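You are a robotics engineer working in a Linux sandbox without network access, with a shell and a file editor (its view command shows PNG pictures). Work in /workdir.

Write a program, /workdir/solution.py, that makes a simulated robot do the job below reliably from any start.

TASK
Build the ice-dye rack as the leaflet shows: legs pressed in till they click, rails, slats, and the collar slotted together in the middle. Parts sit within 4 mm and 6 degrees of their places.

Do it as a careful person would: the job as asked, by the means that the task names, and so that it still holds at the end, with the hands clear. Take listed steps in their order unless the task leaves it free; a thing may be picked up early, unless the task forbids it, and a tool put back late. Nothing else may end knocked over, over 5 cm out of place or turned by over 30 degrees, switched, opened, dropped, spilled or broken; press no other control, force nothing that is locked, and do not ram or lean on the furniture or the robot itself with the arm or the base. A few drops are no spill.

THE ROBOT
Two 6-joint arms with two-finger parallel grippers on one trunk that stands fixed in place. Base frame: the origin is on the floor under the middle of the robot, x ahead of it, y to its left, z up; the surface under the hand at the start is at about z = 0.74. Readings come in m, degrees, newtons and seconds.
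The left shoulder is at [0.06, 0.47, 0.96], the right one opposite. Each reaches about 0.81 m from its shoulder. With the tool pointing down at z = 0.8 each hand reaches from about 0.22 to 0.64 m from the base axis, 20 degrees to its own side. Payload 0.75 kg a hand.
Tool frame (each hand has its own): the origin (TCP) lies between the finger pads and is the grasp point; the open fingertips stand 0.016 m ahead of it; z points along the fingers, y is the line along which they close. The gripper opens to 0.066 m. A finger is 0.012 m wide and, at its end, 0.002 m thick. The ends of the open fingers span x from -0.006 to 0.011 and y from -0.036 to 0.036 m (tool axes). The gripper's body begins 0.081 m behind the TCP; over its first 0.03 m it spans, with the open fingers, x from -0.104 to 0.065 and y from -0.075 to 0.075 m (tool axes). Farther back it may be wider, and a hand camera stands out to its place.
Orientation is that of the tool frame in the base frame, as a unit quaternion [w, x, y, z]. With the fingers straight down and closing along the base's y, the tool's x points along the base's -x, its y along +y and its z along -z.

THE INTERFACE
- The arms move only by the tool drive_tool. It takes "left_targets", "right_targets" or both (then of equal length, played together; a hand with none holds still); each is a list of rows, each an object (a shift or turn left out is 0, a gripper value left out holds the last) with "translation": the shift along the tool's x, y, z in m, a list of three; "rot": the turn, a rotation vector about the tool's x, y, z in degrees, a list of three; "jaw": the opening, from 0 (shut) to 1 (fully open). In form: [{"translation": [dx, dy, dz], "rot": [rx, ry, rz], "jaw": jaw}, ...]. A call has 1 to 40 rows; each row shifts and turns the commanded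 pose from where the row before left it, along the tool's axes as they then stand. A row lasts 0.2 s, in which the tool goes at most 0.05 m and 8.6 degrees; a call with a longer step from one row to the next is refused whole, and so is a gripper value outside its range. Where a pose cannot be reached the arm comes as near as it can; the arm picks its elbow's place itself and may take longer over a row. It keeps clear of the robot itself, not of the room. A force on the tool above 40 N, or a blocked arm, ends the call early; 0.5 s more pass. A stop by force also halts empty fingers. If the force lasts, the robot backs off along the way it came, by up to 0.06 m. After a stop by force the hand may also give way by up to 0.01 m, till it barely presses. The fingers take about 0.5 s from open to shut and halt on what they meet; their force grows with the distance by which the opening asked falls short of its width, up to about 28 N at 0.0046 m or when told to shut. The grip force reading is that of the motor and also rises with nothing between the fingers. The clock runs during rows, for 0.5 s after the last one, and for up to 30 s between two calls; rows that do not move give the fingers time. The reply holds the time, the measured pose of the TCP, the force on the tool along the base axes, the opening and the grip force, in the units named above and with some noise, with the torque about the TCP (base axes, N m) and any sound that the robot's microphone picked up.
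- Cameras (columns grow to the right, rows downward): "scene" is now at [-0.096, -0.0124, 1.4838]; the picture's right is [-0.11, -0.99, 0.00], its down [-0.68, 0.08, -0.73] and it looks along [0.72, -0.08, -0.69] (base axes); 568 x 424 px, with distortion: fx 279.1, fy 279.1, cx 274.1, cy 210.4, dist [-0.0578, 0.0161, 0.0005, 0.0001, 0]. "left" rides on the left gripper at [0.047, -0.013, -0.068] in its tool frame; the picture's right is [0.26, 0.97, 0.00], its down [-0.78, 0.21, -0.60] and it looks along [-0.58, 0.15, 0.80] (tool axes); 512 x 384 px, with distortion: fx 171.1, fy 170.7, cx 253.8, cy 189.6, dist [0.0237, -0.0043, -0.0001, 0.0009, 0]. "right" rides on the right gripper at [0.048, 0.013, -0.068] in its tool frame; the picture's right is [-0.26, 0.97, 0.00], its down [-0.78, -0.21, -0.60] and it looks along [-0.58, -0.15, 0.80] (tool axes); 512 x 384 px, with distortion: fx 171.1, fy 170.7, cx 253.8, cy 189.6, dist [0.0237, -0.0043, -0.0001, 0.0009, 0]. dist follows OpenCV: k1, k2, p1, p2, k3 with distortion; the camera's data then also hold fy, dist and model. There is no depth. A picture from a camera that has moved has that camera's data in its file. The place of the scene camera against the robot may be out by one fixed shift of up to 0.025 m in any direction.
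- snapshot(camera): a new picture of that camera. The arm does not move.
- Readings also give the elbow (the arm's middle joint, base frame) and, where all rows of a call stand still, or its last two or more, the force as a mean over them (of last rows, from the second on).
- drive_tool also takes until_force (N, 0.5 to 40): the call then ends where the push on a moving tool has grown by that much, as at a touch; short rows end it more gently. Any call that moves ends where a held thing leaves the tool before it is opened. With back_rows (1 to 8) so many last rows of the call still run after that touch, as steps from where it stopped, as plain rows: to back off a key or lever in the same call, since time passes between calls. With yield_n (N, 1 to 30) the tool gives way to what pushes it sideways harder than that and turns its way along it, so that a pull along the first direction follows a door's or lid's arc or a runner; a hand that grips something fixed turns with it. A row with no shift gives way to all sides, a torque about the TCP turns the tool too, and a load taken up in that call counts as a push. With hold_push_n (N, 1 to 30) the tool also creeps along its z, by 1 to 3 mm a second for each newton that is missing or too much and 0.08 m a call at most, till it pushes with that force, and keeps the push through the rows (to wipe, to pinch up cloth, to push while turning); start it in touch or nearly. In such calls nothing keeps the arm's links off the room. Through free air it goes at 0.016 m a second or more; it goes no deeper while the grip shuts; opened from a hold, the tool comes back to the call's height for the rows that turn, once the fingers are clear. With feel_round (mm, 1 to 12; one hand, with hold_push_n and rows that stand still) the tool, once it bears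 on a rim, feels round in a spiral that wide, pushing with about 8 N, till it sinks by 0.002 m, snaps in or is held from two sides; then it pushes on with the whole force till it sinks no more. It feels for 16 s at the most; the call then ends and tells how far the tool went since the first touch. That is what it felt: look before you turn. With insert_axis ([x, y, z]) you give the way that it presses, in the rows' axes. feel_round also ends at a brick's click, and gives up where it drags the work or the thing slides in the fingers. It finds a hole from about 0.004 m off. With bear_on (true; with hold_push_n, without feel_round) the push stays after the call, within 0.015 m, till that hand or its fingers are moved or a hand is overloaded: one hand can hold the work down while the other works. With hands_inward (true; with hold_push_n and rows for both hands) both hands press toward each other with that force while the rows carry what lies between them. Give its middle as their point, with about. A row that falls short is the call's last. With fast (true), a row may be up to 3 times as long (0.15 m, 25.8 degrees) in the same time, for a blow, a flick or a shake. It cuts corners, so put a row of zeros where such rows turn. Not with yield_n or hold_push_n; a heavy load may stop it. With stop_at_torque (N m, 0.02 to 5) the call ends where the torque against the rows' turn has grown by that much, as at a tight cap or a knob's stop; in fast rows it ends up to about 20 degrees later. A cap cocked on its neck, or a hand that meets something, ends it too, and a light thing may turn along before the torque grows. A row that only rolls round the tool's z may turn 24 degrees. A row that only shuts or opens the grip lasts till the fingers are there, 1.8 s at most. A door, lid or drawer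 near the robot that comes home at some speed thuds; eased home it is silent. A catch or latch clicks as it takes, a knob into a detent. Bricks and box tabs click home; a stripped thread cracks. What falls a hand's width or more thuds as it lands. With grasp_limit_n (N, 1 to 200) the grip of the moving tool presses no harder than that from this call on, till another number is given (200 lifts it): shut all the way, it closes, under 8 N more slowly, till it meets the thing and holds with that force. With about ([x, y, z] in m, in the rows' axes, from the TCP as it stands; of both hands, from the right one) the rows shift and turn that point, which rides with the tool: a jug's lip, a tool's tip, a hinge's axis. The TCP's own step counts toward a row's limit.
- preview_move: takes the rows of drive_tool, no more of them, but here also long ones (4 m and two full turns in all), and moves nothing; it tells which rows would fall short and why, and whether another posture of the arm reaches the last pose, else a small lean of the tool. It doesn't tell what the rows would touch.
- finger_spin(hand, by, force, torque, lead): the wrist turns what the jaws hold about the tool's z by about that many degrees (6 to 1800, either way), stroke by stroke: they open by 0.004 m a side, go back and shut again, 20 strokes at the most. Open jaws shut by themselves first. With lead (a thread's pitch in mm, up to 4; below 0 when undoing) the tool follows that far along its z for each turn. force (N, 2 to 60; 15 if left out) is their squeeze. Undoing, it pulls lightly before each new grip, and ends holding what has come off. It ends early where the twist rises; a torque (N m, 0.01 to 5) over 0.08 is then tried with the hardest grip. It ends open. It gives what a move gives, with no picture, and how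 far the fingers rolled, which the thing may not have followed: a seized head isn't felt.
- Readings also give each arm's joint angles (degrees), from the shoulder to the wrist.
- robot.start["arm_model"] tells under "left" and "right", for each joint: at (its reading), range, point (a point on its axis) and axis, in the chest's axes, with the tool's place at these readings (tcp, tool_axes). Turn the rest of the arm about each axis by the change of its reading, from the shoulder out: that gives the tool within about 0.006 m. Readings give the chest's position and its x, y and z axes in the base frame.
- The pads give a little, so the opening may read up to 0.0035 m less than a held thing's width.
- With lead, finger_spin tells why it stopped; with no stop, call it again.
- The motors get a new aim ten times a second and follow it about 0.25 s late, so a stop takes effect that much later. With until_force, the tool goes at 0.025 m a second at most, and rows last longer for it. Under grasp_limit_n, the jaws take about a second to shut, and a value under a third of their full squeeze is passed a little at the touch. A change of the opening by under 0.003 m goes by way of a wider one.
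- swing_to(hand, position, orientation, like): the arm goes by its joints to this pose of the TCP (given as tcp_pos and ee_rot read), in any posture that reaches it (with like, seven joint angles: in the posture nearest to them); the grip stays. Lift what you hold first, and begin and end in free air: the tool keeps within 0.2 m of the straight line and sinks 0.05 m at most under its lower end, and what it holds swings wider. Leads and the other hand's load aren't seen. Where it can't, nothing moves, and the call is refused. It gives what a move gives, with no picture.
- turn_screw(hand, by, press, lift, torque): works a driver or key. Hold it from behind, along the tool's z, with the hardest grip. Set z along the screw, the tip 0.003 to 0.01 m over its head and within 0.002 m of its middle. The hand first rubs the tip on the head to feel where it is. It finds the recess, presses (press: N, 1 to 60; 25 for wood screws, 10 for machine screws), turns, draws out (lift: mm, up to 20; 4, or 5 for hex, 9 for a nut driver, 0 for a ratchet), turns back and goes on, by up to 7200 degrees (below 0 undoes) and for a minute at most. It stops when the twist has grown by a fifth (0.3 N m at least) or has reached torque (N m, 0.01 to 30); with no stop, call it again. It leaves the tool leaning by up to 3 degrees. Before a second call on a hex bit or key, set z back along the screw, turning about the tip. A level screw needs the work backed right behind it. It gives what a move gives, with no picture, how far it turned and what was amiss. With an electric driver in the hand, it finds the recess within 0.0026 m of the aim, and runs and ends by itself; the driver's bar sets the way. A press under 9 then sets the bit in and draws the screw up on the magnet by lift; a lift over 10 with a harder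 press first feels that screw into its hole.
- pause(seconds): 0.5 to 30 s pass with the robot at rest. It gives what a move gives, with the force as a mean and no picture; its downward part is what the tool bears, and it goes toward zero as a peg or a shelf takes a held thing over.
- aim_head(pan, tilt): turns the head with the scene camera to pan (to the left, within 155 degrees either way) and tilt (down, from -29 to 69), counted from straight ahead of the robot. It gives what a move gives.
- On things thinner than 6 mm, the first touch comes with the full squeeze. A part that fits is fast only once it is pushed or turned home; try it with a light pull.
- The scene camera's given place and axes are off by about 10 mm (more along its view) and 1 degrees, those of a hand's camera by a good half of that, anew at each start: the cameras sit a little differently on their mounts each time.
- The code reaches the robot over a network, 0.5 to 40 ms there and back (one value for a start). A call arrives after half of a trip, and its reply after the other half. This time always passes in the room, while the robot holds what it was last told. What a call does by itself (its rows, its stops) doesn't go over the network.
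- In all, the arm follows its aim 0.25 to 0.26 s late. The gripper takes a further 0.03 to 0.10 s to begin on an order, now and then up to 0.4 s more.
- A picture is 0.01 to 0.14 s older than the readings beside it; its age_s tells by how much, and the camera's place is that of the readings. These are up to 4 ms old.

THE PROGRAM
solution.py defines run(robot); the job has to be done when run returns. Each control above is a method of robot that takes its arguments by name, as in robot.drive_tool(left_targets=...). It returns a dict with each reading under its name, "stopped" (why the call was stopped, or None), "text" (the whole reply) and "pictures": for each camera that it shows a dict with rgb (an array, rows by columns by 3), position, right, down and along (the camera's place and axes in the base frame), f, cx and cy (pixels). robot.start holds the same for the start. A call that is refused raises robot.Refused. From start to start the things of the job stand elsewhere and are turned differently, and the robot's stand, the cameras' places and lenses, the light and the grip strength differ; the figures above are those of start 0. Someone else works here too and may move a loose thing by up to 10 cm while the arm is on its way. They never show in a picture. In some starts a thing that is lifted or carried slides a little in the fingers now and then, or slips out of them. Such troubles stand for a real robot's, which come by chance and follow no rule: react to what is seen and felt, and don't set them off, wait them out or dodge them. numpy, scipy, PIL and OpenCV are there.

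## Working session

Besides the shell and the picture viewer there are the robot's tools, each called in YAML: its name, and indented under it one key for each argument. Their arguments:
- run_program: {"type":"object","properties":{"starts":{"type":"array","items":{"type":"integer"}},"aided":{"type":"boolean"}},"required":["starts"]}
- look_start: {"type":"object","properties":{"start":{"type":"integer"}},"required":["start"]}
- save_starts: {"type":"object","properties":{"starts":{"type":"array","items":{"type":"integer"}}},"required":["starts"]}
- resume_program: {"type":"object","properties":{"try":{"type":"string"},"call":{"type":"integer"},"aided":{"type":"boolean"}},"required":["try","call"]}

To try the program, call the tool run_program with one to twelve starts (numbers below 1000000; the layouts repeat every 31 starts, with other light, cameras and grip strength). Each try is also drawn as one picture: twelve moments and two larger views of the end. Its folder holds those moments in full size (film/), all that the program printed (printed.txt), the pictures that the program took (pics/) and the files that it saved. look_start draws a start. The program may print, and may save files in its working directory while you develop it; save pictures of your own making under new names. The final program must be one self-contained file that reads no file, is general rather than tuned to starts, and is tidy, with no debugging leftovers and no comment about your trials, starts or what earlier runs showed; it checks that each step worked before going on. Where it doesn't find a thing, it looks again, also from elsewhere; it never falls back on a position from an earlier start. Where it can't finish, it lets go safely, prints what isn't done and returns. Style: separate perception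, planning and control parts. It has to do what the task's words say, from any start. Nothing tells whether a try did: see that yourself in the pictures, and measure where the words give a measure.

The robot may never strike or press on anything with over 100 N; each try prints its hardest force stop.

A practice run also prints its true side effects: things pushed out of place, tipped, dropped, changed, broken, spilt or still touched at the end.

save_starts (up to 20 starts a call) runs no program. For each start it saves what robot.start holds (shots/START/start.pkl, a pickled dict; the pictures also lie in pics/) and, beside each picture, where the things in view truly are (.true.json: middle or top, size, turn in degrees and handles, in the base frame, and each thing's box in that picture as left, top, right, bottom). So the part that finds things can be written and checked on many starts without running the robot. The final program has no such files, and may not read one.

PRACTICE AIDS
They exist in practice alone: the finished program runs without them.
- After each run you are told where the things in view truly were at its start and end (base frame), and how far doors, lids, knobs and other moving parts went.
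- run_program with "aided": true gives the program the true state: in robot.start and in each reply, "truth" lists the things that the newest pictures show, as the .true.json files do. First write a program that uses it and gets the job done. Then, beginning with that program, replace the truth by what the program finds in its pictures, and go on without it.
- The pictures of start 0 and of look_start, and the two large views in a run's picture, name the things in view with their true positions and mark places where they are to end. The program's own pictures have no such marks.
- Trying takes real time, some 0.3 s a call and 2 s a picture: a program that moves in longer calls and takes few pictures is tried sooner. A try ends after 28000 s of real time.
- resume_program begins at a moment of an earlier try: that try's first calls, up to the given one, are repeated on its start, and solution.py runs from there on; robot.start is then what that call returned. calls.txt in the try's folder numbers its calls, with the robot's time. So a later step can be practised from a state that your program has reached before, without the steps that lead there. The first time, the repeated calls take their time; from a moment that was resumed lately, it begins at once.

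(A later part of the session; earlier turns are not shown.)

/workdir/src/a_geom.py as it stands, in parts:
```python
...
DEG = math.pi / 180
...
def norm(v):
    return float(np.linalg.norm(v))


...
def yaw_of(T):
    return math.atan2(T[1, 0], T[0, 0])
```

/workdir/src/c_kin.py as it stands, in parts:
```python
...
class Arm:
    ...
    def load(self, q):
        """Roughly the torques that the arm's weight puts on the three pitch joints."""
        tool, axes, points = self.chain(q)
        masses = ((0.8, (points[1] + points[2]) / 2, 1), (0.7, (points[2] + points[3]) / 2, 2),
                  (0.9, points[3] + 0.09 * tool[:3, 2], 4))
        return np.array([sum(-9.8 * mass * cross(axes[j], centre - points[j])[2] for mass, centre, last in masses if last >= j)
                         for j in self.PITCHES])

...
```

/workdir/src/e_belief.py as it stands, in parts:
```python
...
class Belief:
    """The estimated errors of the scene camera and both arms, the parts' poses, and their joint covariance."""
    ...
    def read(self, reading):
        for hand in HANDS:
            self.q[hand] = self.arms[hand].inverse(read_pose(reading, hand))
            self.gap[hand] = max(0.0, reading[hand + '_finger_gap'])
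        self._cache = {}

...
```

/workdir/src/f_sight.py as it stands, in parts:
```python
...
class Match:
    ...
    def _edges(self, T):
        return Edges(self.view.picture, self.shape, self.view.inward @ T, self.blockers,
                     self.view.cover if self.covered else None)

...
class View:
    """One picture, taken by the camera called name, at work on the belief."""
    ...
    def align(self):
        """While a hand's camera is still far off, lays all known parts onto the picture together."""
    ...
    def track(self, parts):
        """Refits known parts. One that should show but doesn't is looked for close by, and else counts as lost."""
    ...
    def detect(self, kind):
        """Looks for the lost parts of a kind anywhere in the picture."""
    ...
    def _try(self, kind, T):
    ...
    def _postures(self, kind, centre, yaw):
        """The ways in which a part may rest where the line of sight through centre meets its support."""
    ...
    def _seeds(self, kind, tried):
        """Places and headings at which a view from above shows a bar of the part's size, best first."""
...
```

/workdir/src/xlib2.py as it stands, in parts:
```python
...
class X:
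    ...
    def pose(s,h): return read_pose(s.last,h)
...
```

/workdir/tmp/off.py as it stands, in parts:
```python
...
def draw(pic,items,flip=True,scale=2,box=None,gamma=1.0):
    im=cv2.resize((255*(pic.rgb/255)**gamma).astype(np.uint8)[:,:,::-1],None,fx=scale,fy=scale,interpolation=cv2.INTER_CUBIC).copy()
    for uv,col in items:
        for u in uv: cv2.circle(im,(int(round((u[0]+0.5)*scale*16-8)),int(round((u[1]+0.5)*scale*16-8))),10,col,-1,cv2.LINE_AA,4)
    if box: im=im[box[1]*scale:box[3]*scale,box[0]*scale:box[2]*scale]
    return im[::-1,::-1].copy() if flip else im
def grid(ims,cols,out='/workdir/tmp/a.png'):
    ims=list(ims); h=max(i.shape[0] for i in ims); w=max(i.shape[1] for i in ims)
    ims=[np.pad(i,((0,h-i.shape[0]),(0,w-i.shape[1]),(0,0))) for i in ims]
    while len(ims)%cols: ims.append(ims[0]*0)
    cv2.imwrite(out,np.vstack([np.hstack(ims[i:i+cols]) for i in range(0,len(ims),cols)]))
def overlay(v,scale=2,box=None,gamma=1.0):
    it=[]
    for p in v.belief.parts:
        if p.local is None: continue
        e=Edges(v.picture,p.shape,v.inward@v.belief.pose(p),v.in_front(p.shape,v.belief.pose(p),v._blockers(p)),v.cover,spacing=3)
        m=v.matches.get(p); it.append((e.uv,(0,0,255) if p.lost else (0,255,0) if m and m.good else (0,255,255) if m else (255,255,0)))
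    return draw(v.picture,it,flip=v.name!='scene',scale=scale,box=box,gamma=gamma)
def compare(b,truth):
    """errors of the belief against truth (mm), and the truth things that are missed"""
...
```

View /workdir/tmp/a.png

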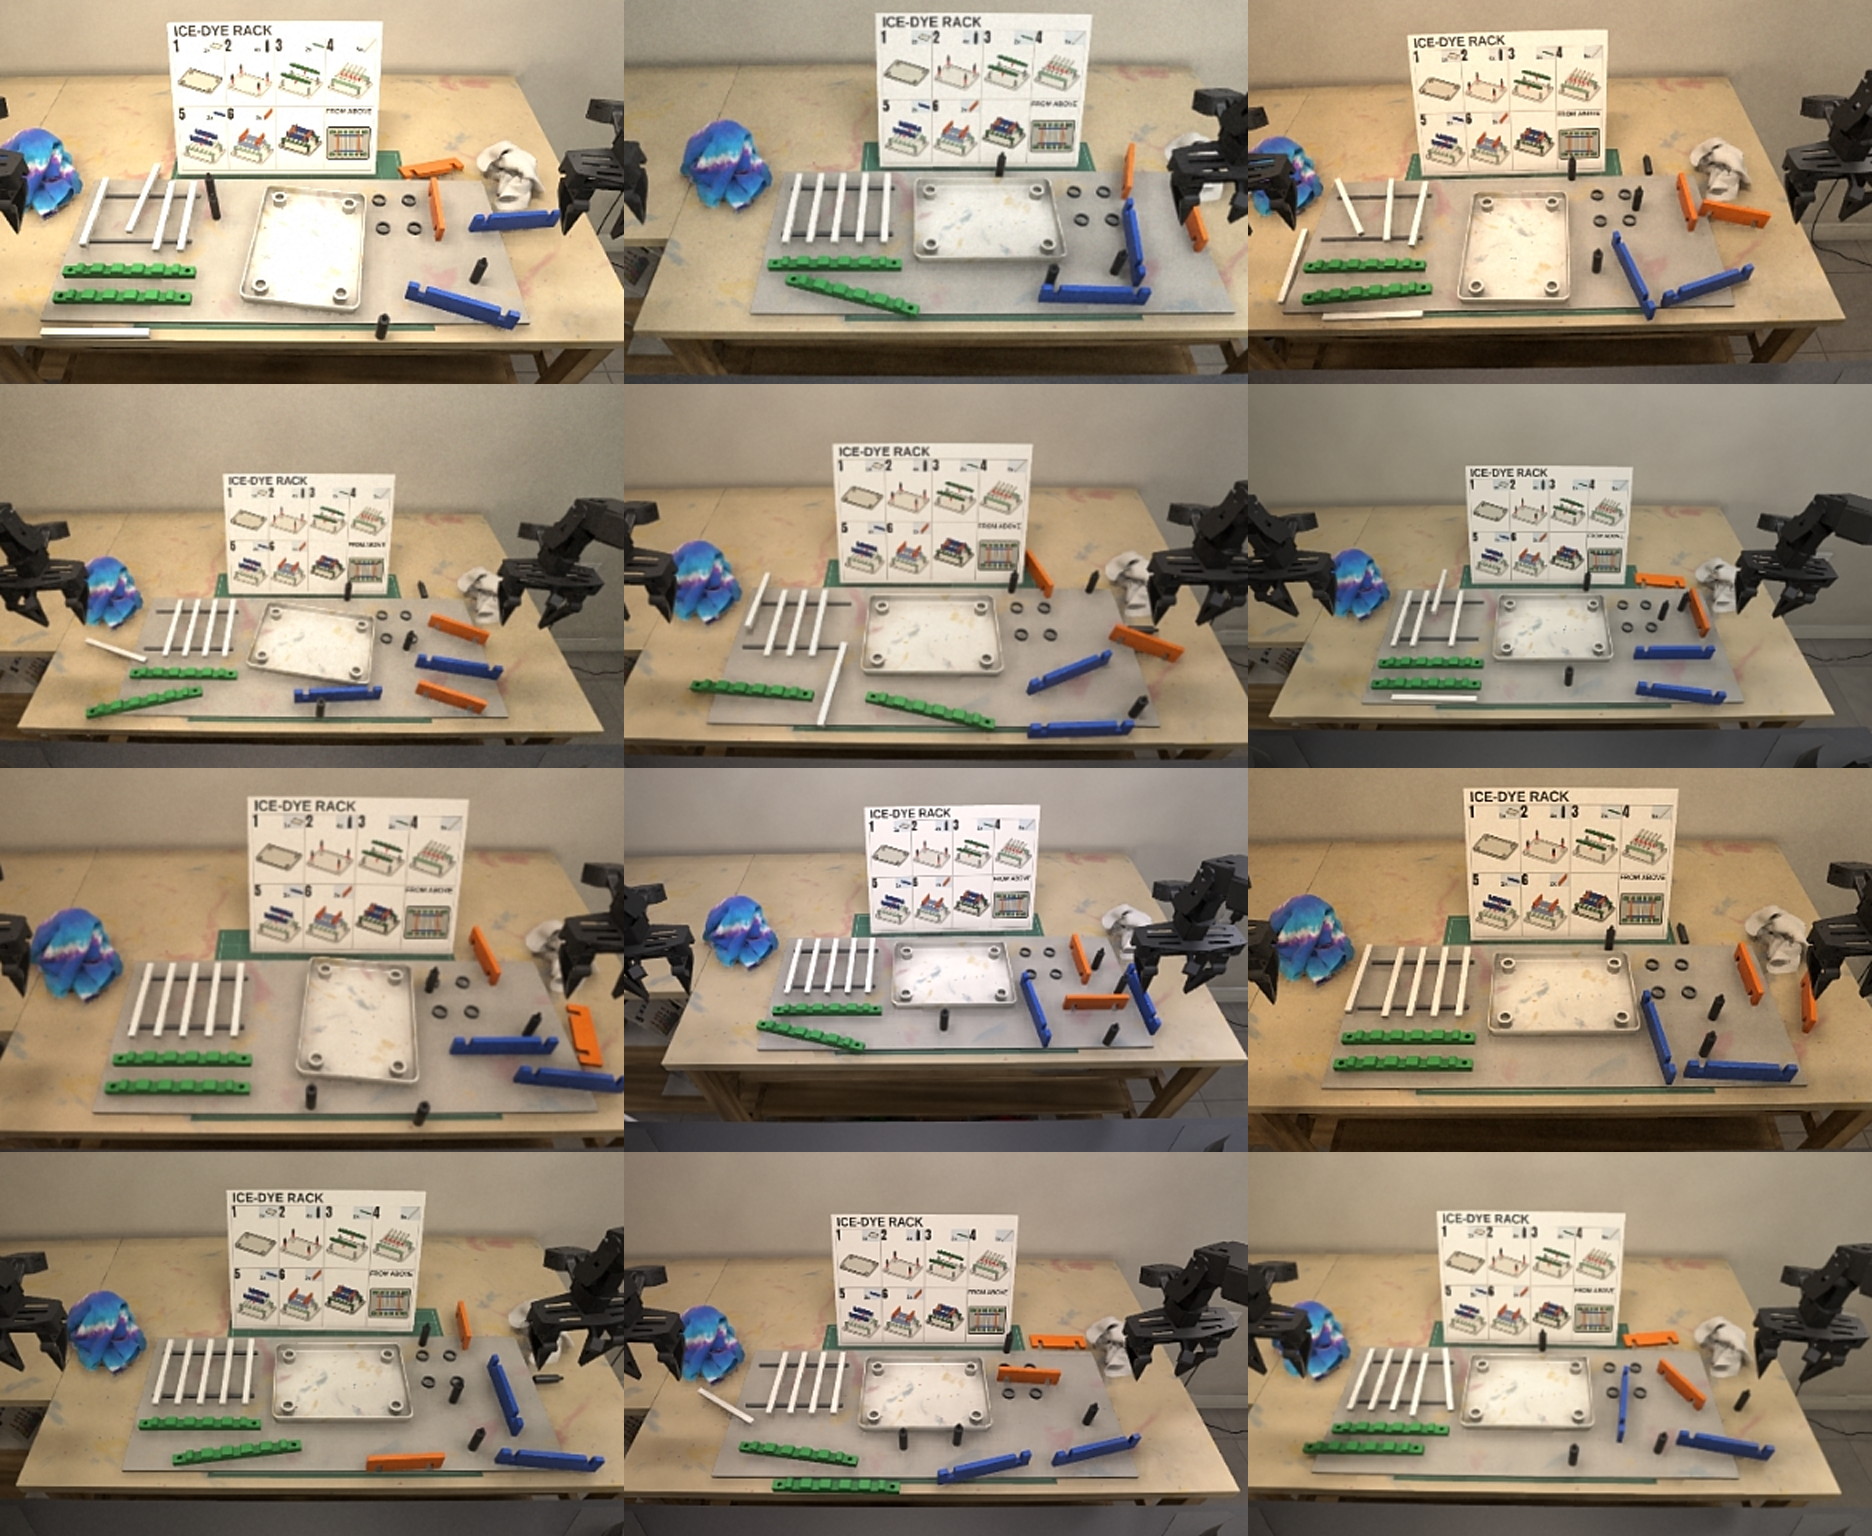

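```bash
cd /workdir && cat > tmp/t13.py <<'EOF'
exec(open('/workdir/tmp/off.py').read())
ims=[]
def line(b,tr):
    out,missed,false=compare(b,tr)
    return 'miss %s false %s post %s'%([(m[0],[round(x,2) for x in m[1]],round(m[2])) for m in missed],false,[(p.kind,round(a)) for p,e,a in out if abs(a)>20]),out
only=os.environ.get('ONLY')
for s in map(int,sys.argv[1:]):
    log=pickle.load(open(f'runs/010_start{s}/log.pkl','rb')); b=Belief(log[0][1])
    tr=json.load(open(glob.glob(f'shots/{s%31}/pics/*scene.true.json')[0])); tr=tr if isinstance(tr,list) else tr['things']
    known={(t['name'],tuple(np.round(t['centre'],2))):t for t in tr}
    for e in log[1:]:
        if e[0]=='snap': known.update({(t['name'],tuple(np.round(t['centre'],2))):t for t in e[5]})
    tr=[]
    for t in known.values():
        if not any(u['name']==t['name'] and norm(np.array(u['centre'])-t['centre'])<0.012 for u in tr): tr.append(t)
    for e in log[1:]:
        if e[0]!='snap' or (only and e[1]!=only): continue
        t=time.time(); b.read(e[4]); v=View(b,e[1],e[3])
        if e[1]!='scene': v.align(); v.track([p for p in b.parts])
        for k in COUNTS: v.detect(k)
        txt,out=line(b,tr)
        print(s,e[1],'%.1fs'%(time.time()-t),' '.join('%s%.2f'%(p.kind[:2],m.score) for p,m in v.matches.items()),'\n     ',txt)
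        ims.append(overlay(v,2,(90,70,474,330)) if e[1]=='scene' else overlay(v,1.5 and 2)[::1,::1])
    if out: print('   err',np.abs([e for p,e,a in out]).mean(0),np.abs([e for p,e,a in out]).max(0))
grid([cv2.resize(i,None,fx=.75,fy=.75,interpolation=cv2.INTER_AREA) if i.shape[1]>800 else i for i in ims[:12]],3 if not only else 3)
EOF
ONLY=scene timeout 300 python3 tmp/t13.py 31 32 33 36 39 42 44 49 50 56 57 59
```

```text
31 scene 6.1s bo0.83 pa0.48 ra0.85 ra0.86 lo0.92 lo0.81 sh0.72 sh0.85 sl0.63 sl0.95 sl0.96 sl0.95 sl0.87 le0.91 le0.79 le0.67 le0.91 
      miss [('pan', [0.48, -0.03], 0), ('slat', [0.57, 0.39], 0), ('slat', [0.31, 0.32], 0), ('slat', [0.56, 0.2], 0), ('leg', [0.62, 0.17], 0)] false [('pan', [0.369, 0.326, 0.761]), ('slat', [0.776, 0.294, 0.754]), ('slat', [0.581, 0.435, 0.751]), ('slat', [0.392, 0.289, 0.756]), ('leg', [0.688, -0.422, 0.756])] post [('rail', 96), ('rail', 95), ('leg', 94), ('leg', 114)]
   err [ 8.07 28.85  7.  ] [13.27 41.09 24.66]
32 scene 6.4s bo0.84 ra0.96 ra0.84 lo0.91 sh0.89 sl0.95 sl0.95 sl0.95 sl0.95 sl0.95 le0.91 le0.84 
      miss [('pan', [0.53, -0.14], 0), ('slat', [0.56, 0.06], 0), ('long wall', [0.47, -0.4], 0), ('short wall', [0.52, -0.53], 0), ('leg', [0.66, -0.17], 0), ('leg', [0.62, -0.53], 0)] false [('slat', [0.347, -0.284, 0.756])] post [('rail', 93), ('leg', 88), ('leg', 94)]
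   err [25.7  12.34  9.31] [34.48 18.37 27.87]
33 scene 6.1s bo0.65 pa0.54 ra0.95 ra0.91 lo0.91 lo0.91 sh0.82 sh0.85 sl0.94 sl0.95 sl0.95 sl0.63 sl0.71 le0.88 le0.88 le0.91 le0.75 
      miss [('slat', [0.44, 0.49], 0), ('slat', [0.32, 0.3], 0), ('leg', [0.66, -0.07], 0)] false [('slat', [0.393, 0.327, 0.755]), ('slat', [0.454, 0.369, 0.752]), ('leg', [0.65, -0.427, 0.757])] post [('rail', 95), ('rail', 93), ('leg', 99)]
   err [10.4  19.74  5.72] [39.7  30.19 25.07]
36 scene 6.0s bo0.80 ra0.95 ra0.95 lo0.94 lo0.91 sh0.91 sh0.91 sl0.95 sl0.95 sl0.95 sl0.76 sl0.71 le0.89 le0.87 le0.72 le0.70 
      miss [('pan', [0.46, -0.05], 0), ('slat', [0.51, 0.15], 0), ('leg', [0.62, -0.14], 0), ('leg', [0.28, -0.06], 0)] false [('slat', [0.344, -0.355, 0.756]), ('leg', [0.206, 0.296, 0.755]), ('leg', [0.206, 0.227, 0.756])] post [('rail', 93), ('rail', 93), ('leg', 92)]
   err [14.03  8.6   6.48] [32.17 41.71 24.31]
39 scene 6.0s bo0.70 ra0.89 ra0.87 lo0.87 lo0.90 sh0.82 sh0.76 sl0.95 sl0.95 sl0.95 sl0.96 sl0.95 le0.91 le0.87 le0.63 le0.66 
      miss [('pan', [0.48, -0.04], 0), ('leg', [0.61, -0.21], 0), ('leg', [0.5, -0.48], 90)] false [('leg', [0.203, -0.078, 0.755]), ('leg', [0.202, -0.151, 0.756])] post [('rail', 93), ('rail', 96), ('leg', 98)]
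   err [11.03 12.67  6.49] [21.98 18.88 24.75]
42 scene 6.1s bo0.72 ra0.94 ra0.95 lo0.93 lo0.94 sh0.83 sh0.77 sl0.93 sl0.95 sl0.96 sl0.95 sl0.86 le0.89 le0.82 le0.69 le0.63 
      miss [('pan', [0.48, -0.04], 0), ('slat', [0.51, 0.2], 0), ('leg', [0.62, -0.13], 0), ('leg', [0.54, -0.37], 0)] false [('slat', [0.343, 0.275, 0.754]), ('leg', [0.217, 0.053, 0.756]), ('leg', [0.217, -0.152, 0.755])] post [('rail', 91), ('rail', 93)]
   err [ 3.63 14.69  3.43] [11.57 23.05  9.15]
44 scene 6.5s bo0.86 ra0.89 ra0.92 lo0.91 lo0.92 sh0.91 sh0.85 sl0.78 sl0.96 sl0.95 sl0.94 sl0.95 le0.84 le0.64 le0.67 le0.65 
      miss [('pan', [0.46, -0.12], 0), ('slat', [0.51, 0.1], 0), ('leg', [0.29, -0.03], 0), ('leg', [0.27, -0.2], 0), ('leg', [0.43, -0.42], 0)] false [('slat', [0.339, 0.176, 0.756]), ('leg', [0.212, 0.124, 0.755]), ('leg', [0.212, 0.182, 0.755]), ('leg', [0.212, -0.206, 0.755])] post [('rail', 99), ('rail', 98), ('leg', 89)]
   err [ 7.6  14.25  7.44] [17.7  30.1  23.57]
49 scene 6.1s bo0.85 pa0.53 ra0.97 ra0.80 sh0.75 sh0.86 sl0.94 sl0.94 sl0.94 sl0.94 sl0.78 le0.83 le0.87 le0.90 
      miss [('pan', [0.58, -0.09], 0), ('slat', [0.61, 0.28], 0), ('slat', [0.61, 0.24], 0), ('slat', [0.61, 0.2], 0), ('slat', [0.61, 0.15], 0), ('slat', [0.61, 0.1], 0), ('long wall', [0.5, -0.5], 0), ('long wall', [0.47, -0.26], 0), ('leg', [0.52, -0.46], 0), ('leg', [0.39, -0.4], 0)] false [('pan', [0.624, -0.1, 0.761]), ('slat', [0.651, 0.298, 0.753]), ('slat', [0.653, 0.252, 0.752]), ('slat', [0.652, 0.206, 0.752]), ('slat', [0.654, 0.16, 0.751]), ('slat', [0.533, 0.211, 0.752]), ('leg', [0.432, -0.405, 0.757])] post [('rail', 92)]
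   err [29.02  4.26  1.93] [31.21  5.98  2.52]
50 scene 6.4s bo0.80 ra0.97 ra0.93 lo0.93 lo0.94 sh0.91 sl0.96 sl0.88 sl0.77 sl0.96 sl0.89 le0.91 le0.90 le0.86 
      miss [('pan', [0.53, -0.04], 0), ('slat', [0.56, 0.24], 0), ('slat', [0.56, 0.2], 0), ('slat', [0.56, 0.15], 0), ('short wall', [0.51, -0.5], 0), ('leg', [0.66, -0.14], 0)] false [('slat', [0.768, -0.266, 0.751]), ('slat', [0.378, 0.27, 0.754]), ('slat', [0.313, 0.275, 0.752])] post [('rail', 96), ('rail', 95), ('leg', 97)]
   err [14.64 13.81  5.91] [25.08 24.99 24.7 ]
56 scene 6.5s bo0.76 ra0.97 ra0.96 lo0.84 lo0.92 sh0.92 sh0.84 sl0.95 sl0.95 sl0.95 sl0.71 sl0.95 le0.91 le0.84 le0.76 
      miss [('pan', [0.48, -0.09], 0), ('rail', [0.31, 0.11], 0), ('rail', [0.37, 0.19], 0), ('slat', [0.51, 0.28], 0), ('slat', [0.51, 0.24], 0), ('slat', [0.51, 0.2], 0), ('slat', [0.51, 0.15], 0), ('slat', [0.51, 0.1], 0), ('long wall', [0.44, -0.41], 0), ('short wall', [0.64, -0.37], 6), ('leg', [0.59, -0.28], 0), ('leg', [0.49, -0.53], 90), ('leg', [0.43, -0.31], 0), ('leg', [0.32, -0.33], 0)] false [('rail', [0.42, 0.19, 0.757]), ('rail', [0.356, 0.112, 0.757]), ('long wall', [0.484, -0.415, 0.768]), ('short wall', [0.692, -0.381, 0.765]), ('slat', [0.568, 0.29, 0.752]), ('slat', [0.568, 0.198, 0.751]), ('slat', [0.568, 0.245, 0.751]), ('slat', [0.786, 0.157, 0.755]), ('slat', [0.569, 0.152, 0.751]), ('leg', [0.384, -0.34, 0.756]), ('leg', [0.48, -0.315, 0.781]), ('leg', [0.423, 0.521, 0.757])] post []
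   err [43.82  2.94  2.25] [44.33  4.07  2.4 ]
57 scene 6.3s bo0.80 ra0.87 ra0.90 lo0.90 lo0.94 sh0.83 sh0.86 sl0.95 sl0.95 sl0.95 sl0.95 sl0.78 le0.90 le0.87 le0.88 le0.65 
      miss [('pan', [0.48, -0.04], 0), ('slat', [0.44, 0.39], 5), ('slat', [0.51, 0.15], 0), ('leg', [0.62, -0.23], 0)] false [('slat', [0.538, 0.32, 0.753]), ('slat', [0.302, 0.207, 0.752]), ('leg', [0.234, 0.096, 0.755])] post [('rail', 94), ('rail', 169), ('leg', 93), ('leg', 102)]
   err [20.04 18.61  7.91] [32.89 25.01 25.06]
59 scene 6.5s bo0.86 ra0.95 ra0.91 lo0.95 lo0.88 sh0.84 sh0.83 sl0.95 sl0.95 sl0.95 sl0.95 sl0.72 le0.87 le0.90 le0.87 
      miss [('pan', [0.48, 0.01], 0), ('slat', [0.51, 0.29], 0), ('slat', [0.49, 0.25], 0), ('leg', [0.62, -0.01], 0)] false [('slat', [0.541, 0.41, 0.752]), ('slat', [0.422, 0.323, 0.753])] post [('rail', 169), ('rail', 93), ('leg', 88), ('leg', 101), ('leg', 107)]
   err [22.57 12.52  8.91] [32.66 22.81 25.83]
```

```bash
cd /workdir && cat > tmp/t14.py <<'EOF'
exec(open('/workdir/tmp/off.py').read())
ims=[]
for s in map(int,sys.argv[1:]):
    log=pickle.load(open(f'runs/010_start{s}/log.pkl','rb')); b=Belief(log[0][1])
    e=[e for e in log[1:] if e[0]=='snap'][0]
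    b.read(e[4]); v=View(b,e[1],e[3]); v.detect('board')
    tp=[t for t in e[5] if t['name']=='drip pan'][0]
    print(s,'true',tp['centre'],tp['yaw'])
    for i,(c,y) in enumerate(v._seeds('pan',[])):
        m=v._try('pan',next(v._postures('pan',c,y)))
        print('   ',c.round(3),round(y/DEG),'->',m.pose[:3,3].round(3),round(yaw_of(m.pose)/DEG),'score %.2f seen %.2f bal %.2f'%(m.score,m.seen,getattr(m,'balance',0)))
        if i==0:
            ed=m._edges(m.pose); c=ed.uv.mean(0).astype(int)
            ims.append(draw(v.picture,[(ed.uv,(0,0,255))],False,5,(c[0]-60,c[1]-50,c[0]+60,c[1]+50)))
        if i==1: break
grid(ims,3)
EOF
timeout 300 python3 tmp/t14.py 31 32 33 36 39 42 44 49 50
```

```text
31 true [0.485, -0.026, 0.761] 173.0
    [0.36 0.04 0.76] 90 -> [0.37 0.04 0.76] 90 score 0.25 seen 1.00 bal 0.26
    [0.37 0.24 0.76] 90 -> [0.37 0.26 0.76] 90 score 0.36 seen 1.00 bal 0.29
32 true [0.527, -0.135, 0.761] -90.0
    [ 0.38 -0.08  0.76] 90 -> [ 0.41 -0.1   0.76] 90 score 0.41 seen 1.00 bal 0.38
    [0.39 0.24 0.76] 90 -> [0.38 0.24 0.76] 91 score 0.14 seen 1.00 bal 0.14
33 true [0.469, 0.048, 0.761] 179.0
    [0.39 0.02 0.76] 95 -> [0.38 0.01 0.76] 95 score 0.21 seen 1.00 bal 0.22
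    [0.38 0.12 0.76] 90 -> [0.4  0.12 0.76] 90 score 0.40 seen 1.00 bal 0.36
36 true [0.464, -0.046, 0.761] -101.0
    [0.31 0.14 0.76] 90 -> [0.28 0.14 0.76] 89 score 0.32 seen 1.00 bal 0.19
    [0.32 0.24 0.76] 90 -> [0.29 0.25 0.76] 90 score 0.27 seen 1.00 bal 0.14
39 true [0.477, -0.035, 0.761] -90.0
    [0.32 0.23 0.76] 90 -> [0.29 0.24 0.76] 89 score 0.35 seen 1.00 bal 0.30
    [0.32 0.06 0.76] 90 -> [0.29 0.04 0.76] 90 score 0.33 seen 1.00 bal 0.25
42 true [0.478, -0.035, 0.761] -90.0
    [ 0.33 -0.07  0.76] 90 -> [ 0.3  -0.06  0.76] 91 score 0.30 seen 1.00 bal 0.16
    [0.33 0.09 0.76] 90 -> [0.3  0.09 0.76] 90 score 0.29 seen 1.00 bal 0.20
44 true [0.464, -0.116, 0.761] 173.0
    [ 0.32 -0.04  0.76] 90 -> [ 0.29 -0.05  0.76] 90 score 0.28 seen 1.00 bal 0.29
    [0.32 0.13 0.76] 90 -> [0.29 0.12 0.76] 90 score 0.27 seen 1.00 bal 0.20
49 true [0.577, -0.085, 0.761] -90.0
    [ 0.47 -0.36  0.76] 5 -> [ 0.48 -0.36  0.76] 4 score 0.32 seen 1.00 bal 0.33
    [ 0.45 -0.4   0.76] 95 -> [ 0.47 -0.37  0.76] 94 score 0.31 seen 0.97 bal 0.32
50 true [0.527, -0.035, 0.761] -90.0
    [ 0.35 -0.04  0.76] 90 -> [ 0.36 -0.04  0.76] 90 score 0.34 seen 1.00 bal 0.32
    [ 0.39 -0.07  0.76] 5 -> [ 0.39 -0.07  0.76] 6 score 0.32 seen 1.00 bal 0.33
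```

View /workdir/tmp/a.png

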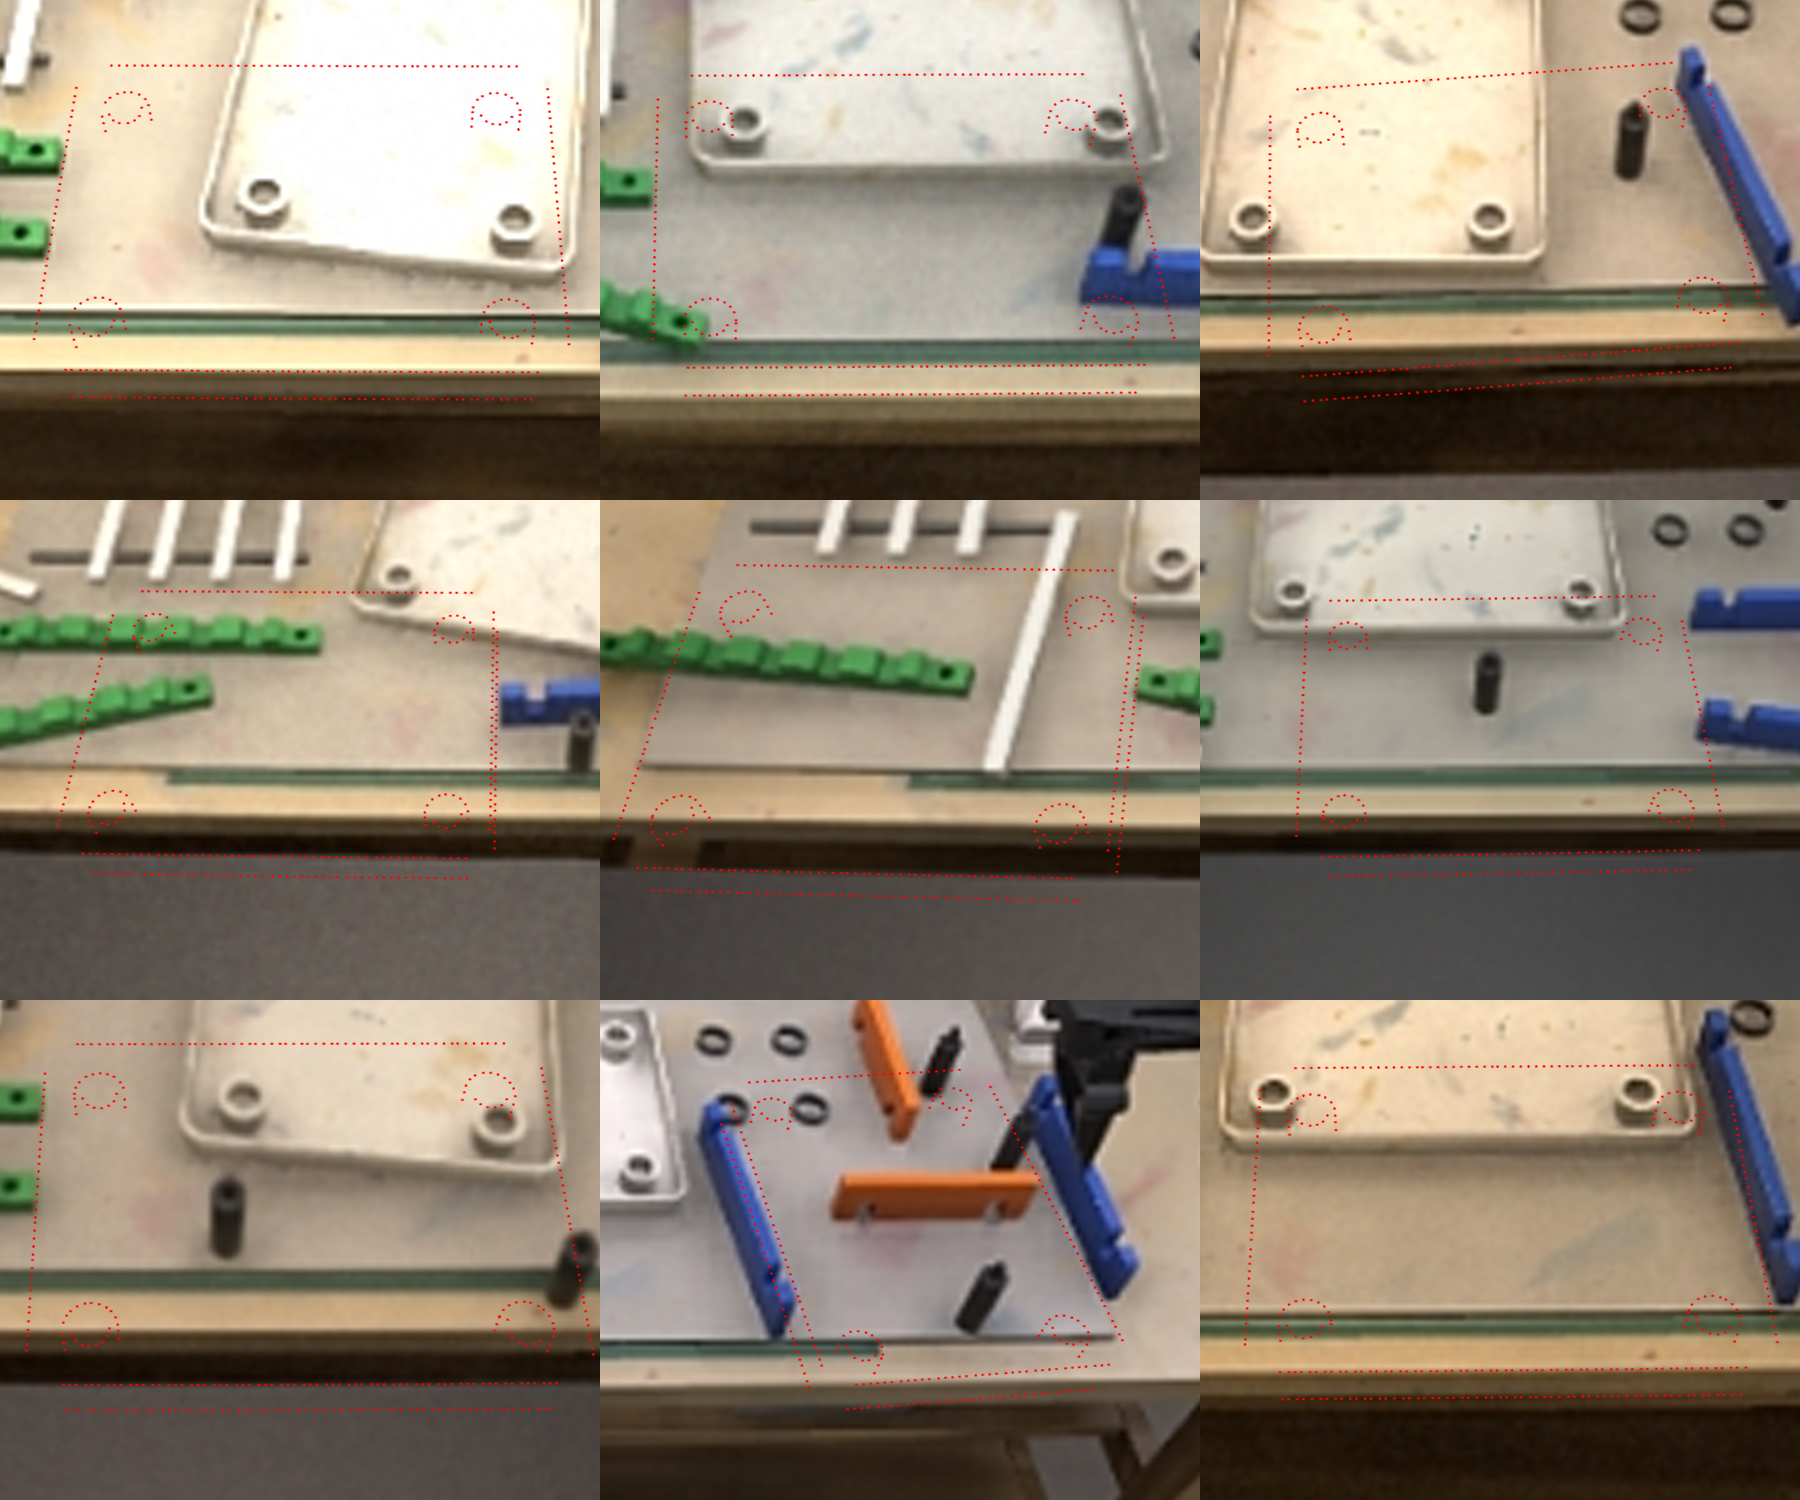

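```bash
cd /workdir && for d in runs/010_*; do echo $d $(stat -c '%y' $d/log.pkl | cut -c12-22) $(stat -c '%y' $d/pics/000_scene.png | cut -c12-22) $(stat -c '%w' $d | cut -c12-22); done; stat -c '%y' solution.py; cat runs/010_start31/calls.txt; free -m; nproc
```

```text
runs/010_start31 18:22:15.89 00:00:00.00 18:22:05.53
runs/010_start32 18:21:58.30 00:00:00.00 18:21:48.00
runs/010_start33 18:22:16.16 00:00:00.00 18:22:06.34
runs/010_start36 18:22:32.24 00:00:00.00 18:22:22.30
runs/010_start39 18:21:58.37 00:00:00.00 18:21:47.98
runs/010_start42 18:22:15.55 00:00:00.00 18:22:05.87
runs/010_start44 18:22:32.43 00:00:00.00 18:22:22.37
runs/010_start49 18:22:33.93 00:00:00.00 18:22:23.79
runs/010_start50 18:22:15.92 00:00:00.00 18:22:06.07
runs/010_start56 18:22:33.14 00:00:00.00 18:22:22.75
runs/010_start57 18:21:58.61 00:00:00.00 18:21:47.90
runs/010_start59 18:21:58.38 00:00:00.00 18:21:47.81
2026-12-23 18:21:11.677162186 +0000
1 1.1 s aim_head
2 3.7 s drive_tool
3 3.7 s snapshot
4 5.3 s drive_tool
5 5.3 s snapshot
6 5.4 s snapshot
7 7.1 s drive_tool
8 7.2 s snapshot
9 7.2 s snapshot
10 9.4 s drive_tool
11 9.4 s snapshot
12 12.0 s drive_tool
13 12.0 s snapshot
               total        used        free      shared  buff/cache   available
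Mem:            3984         322        3413          13         469        3662
Swap:              0           0           0
2
```

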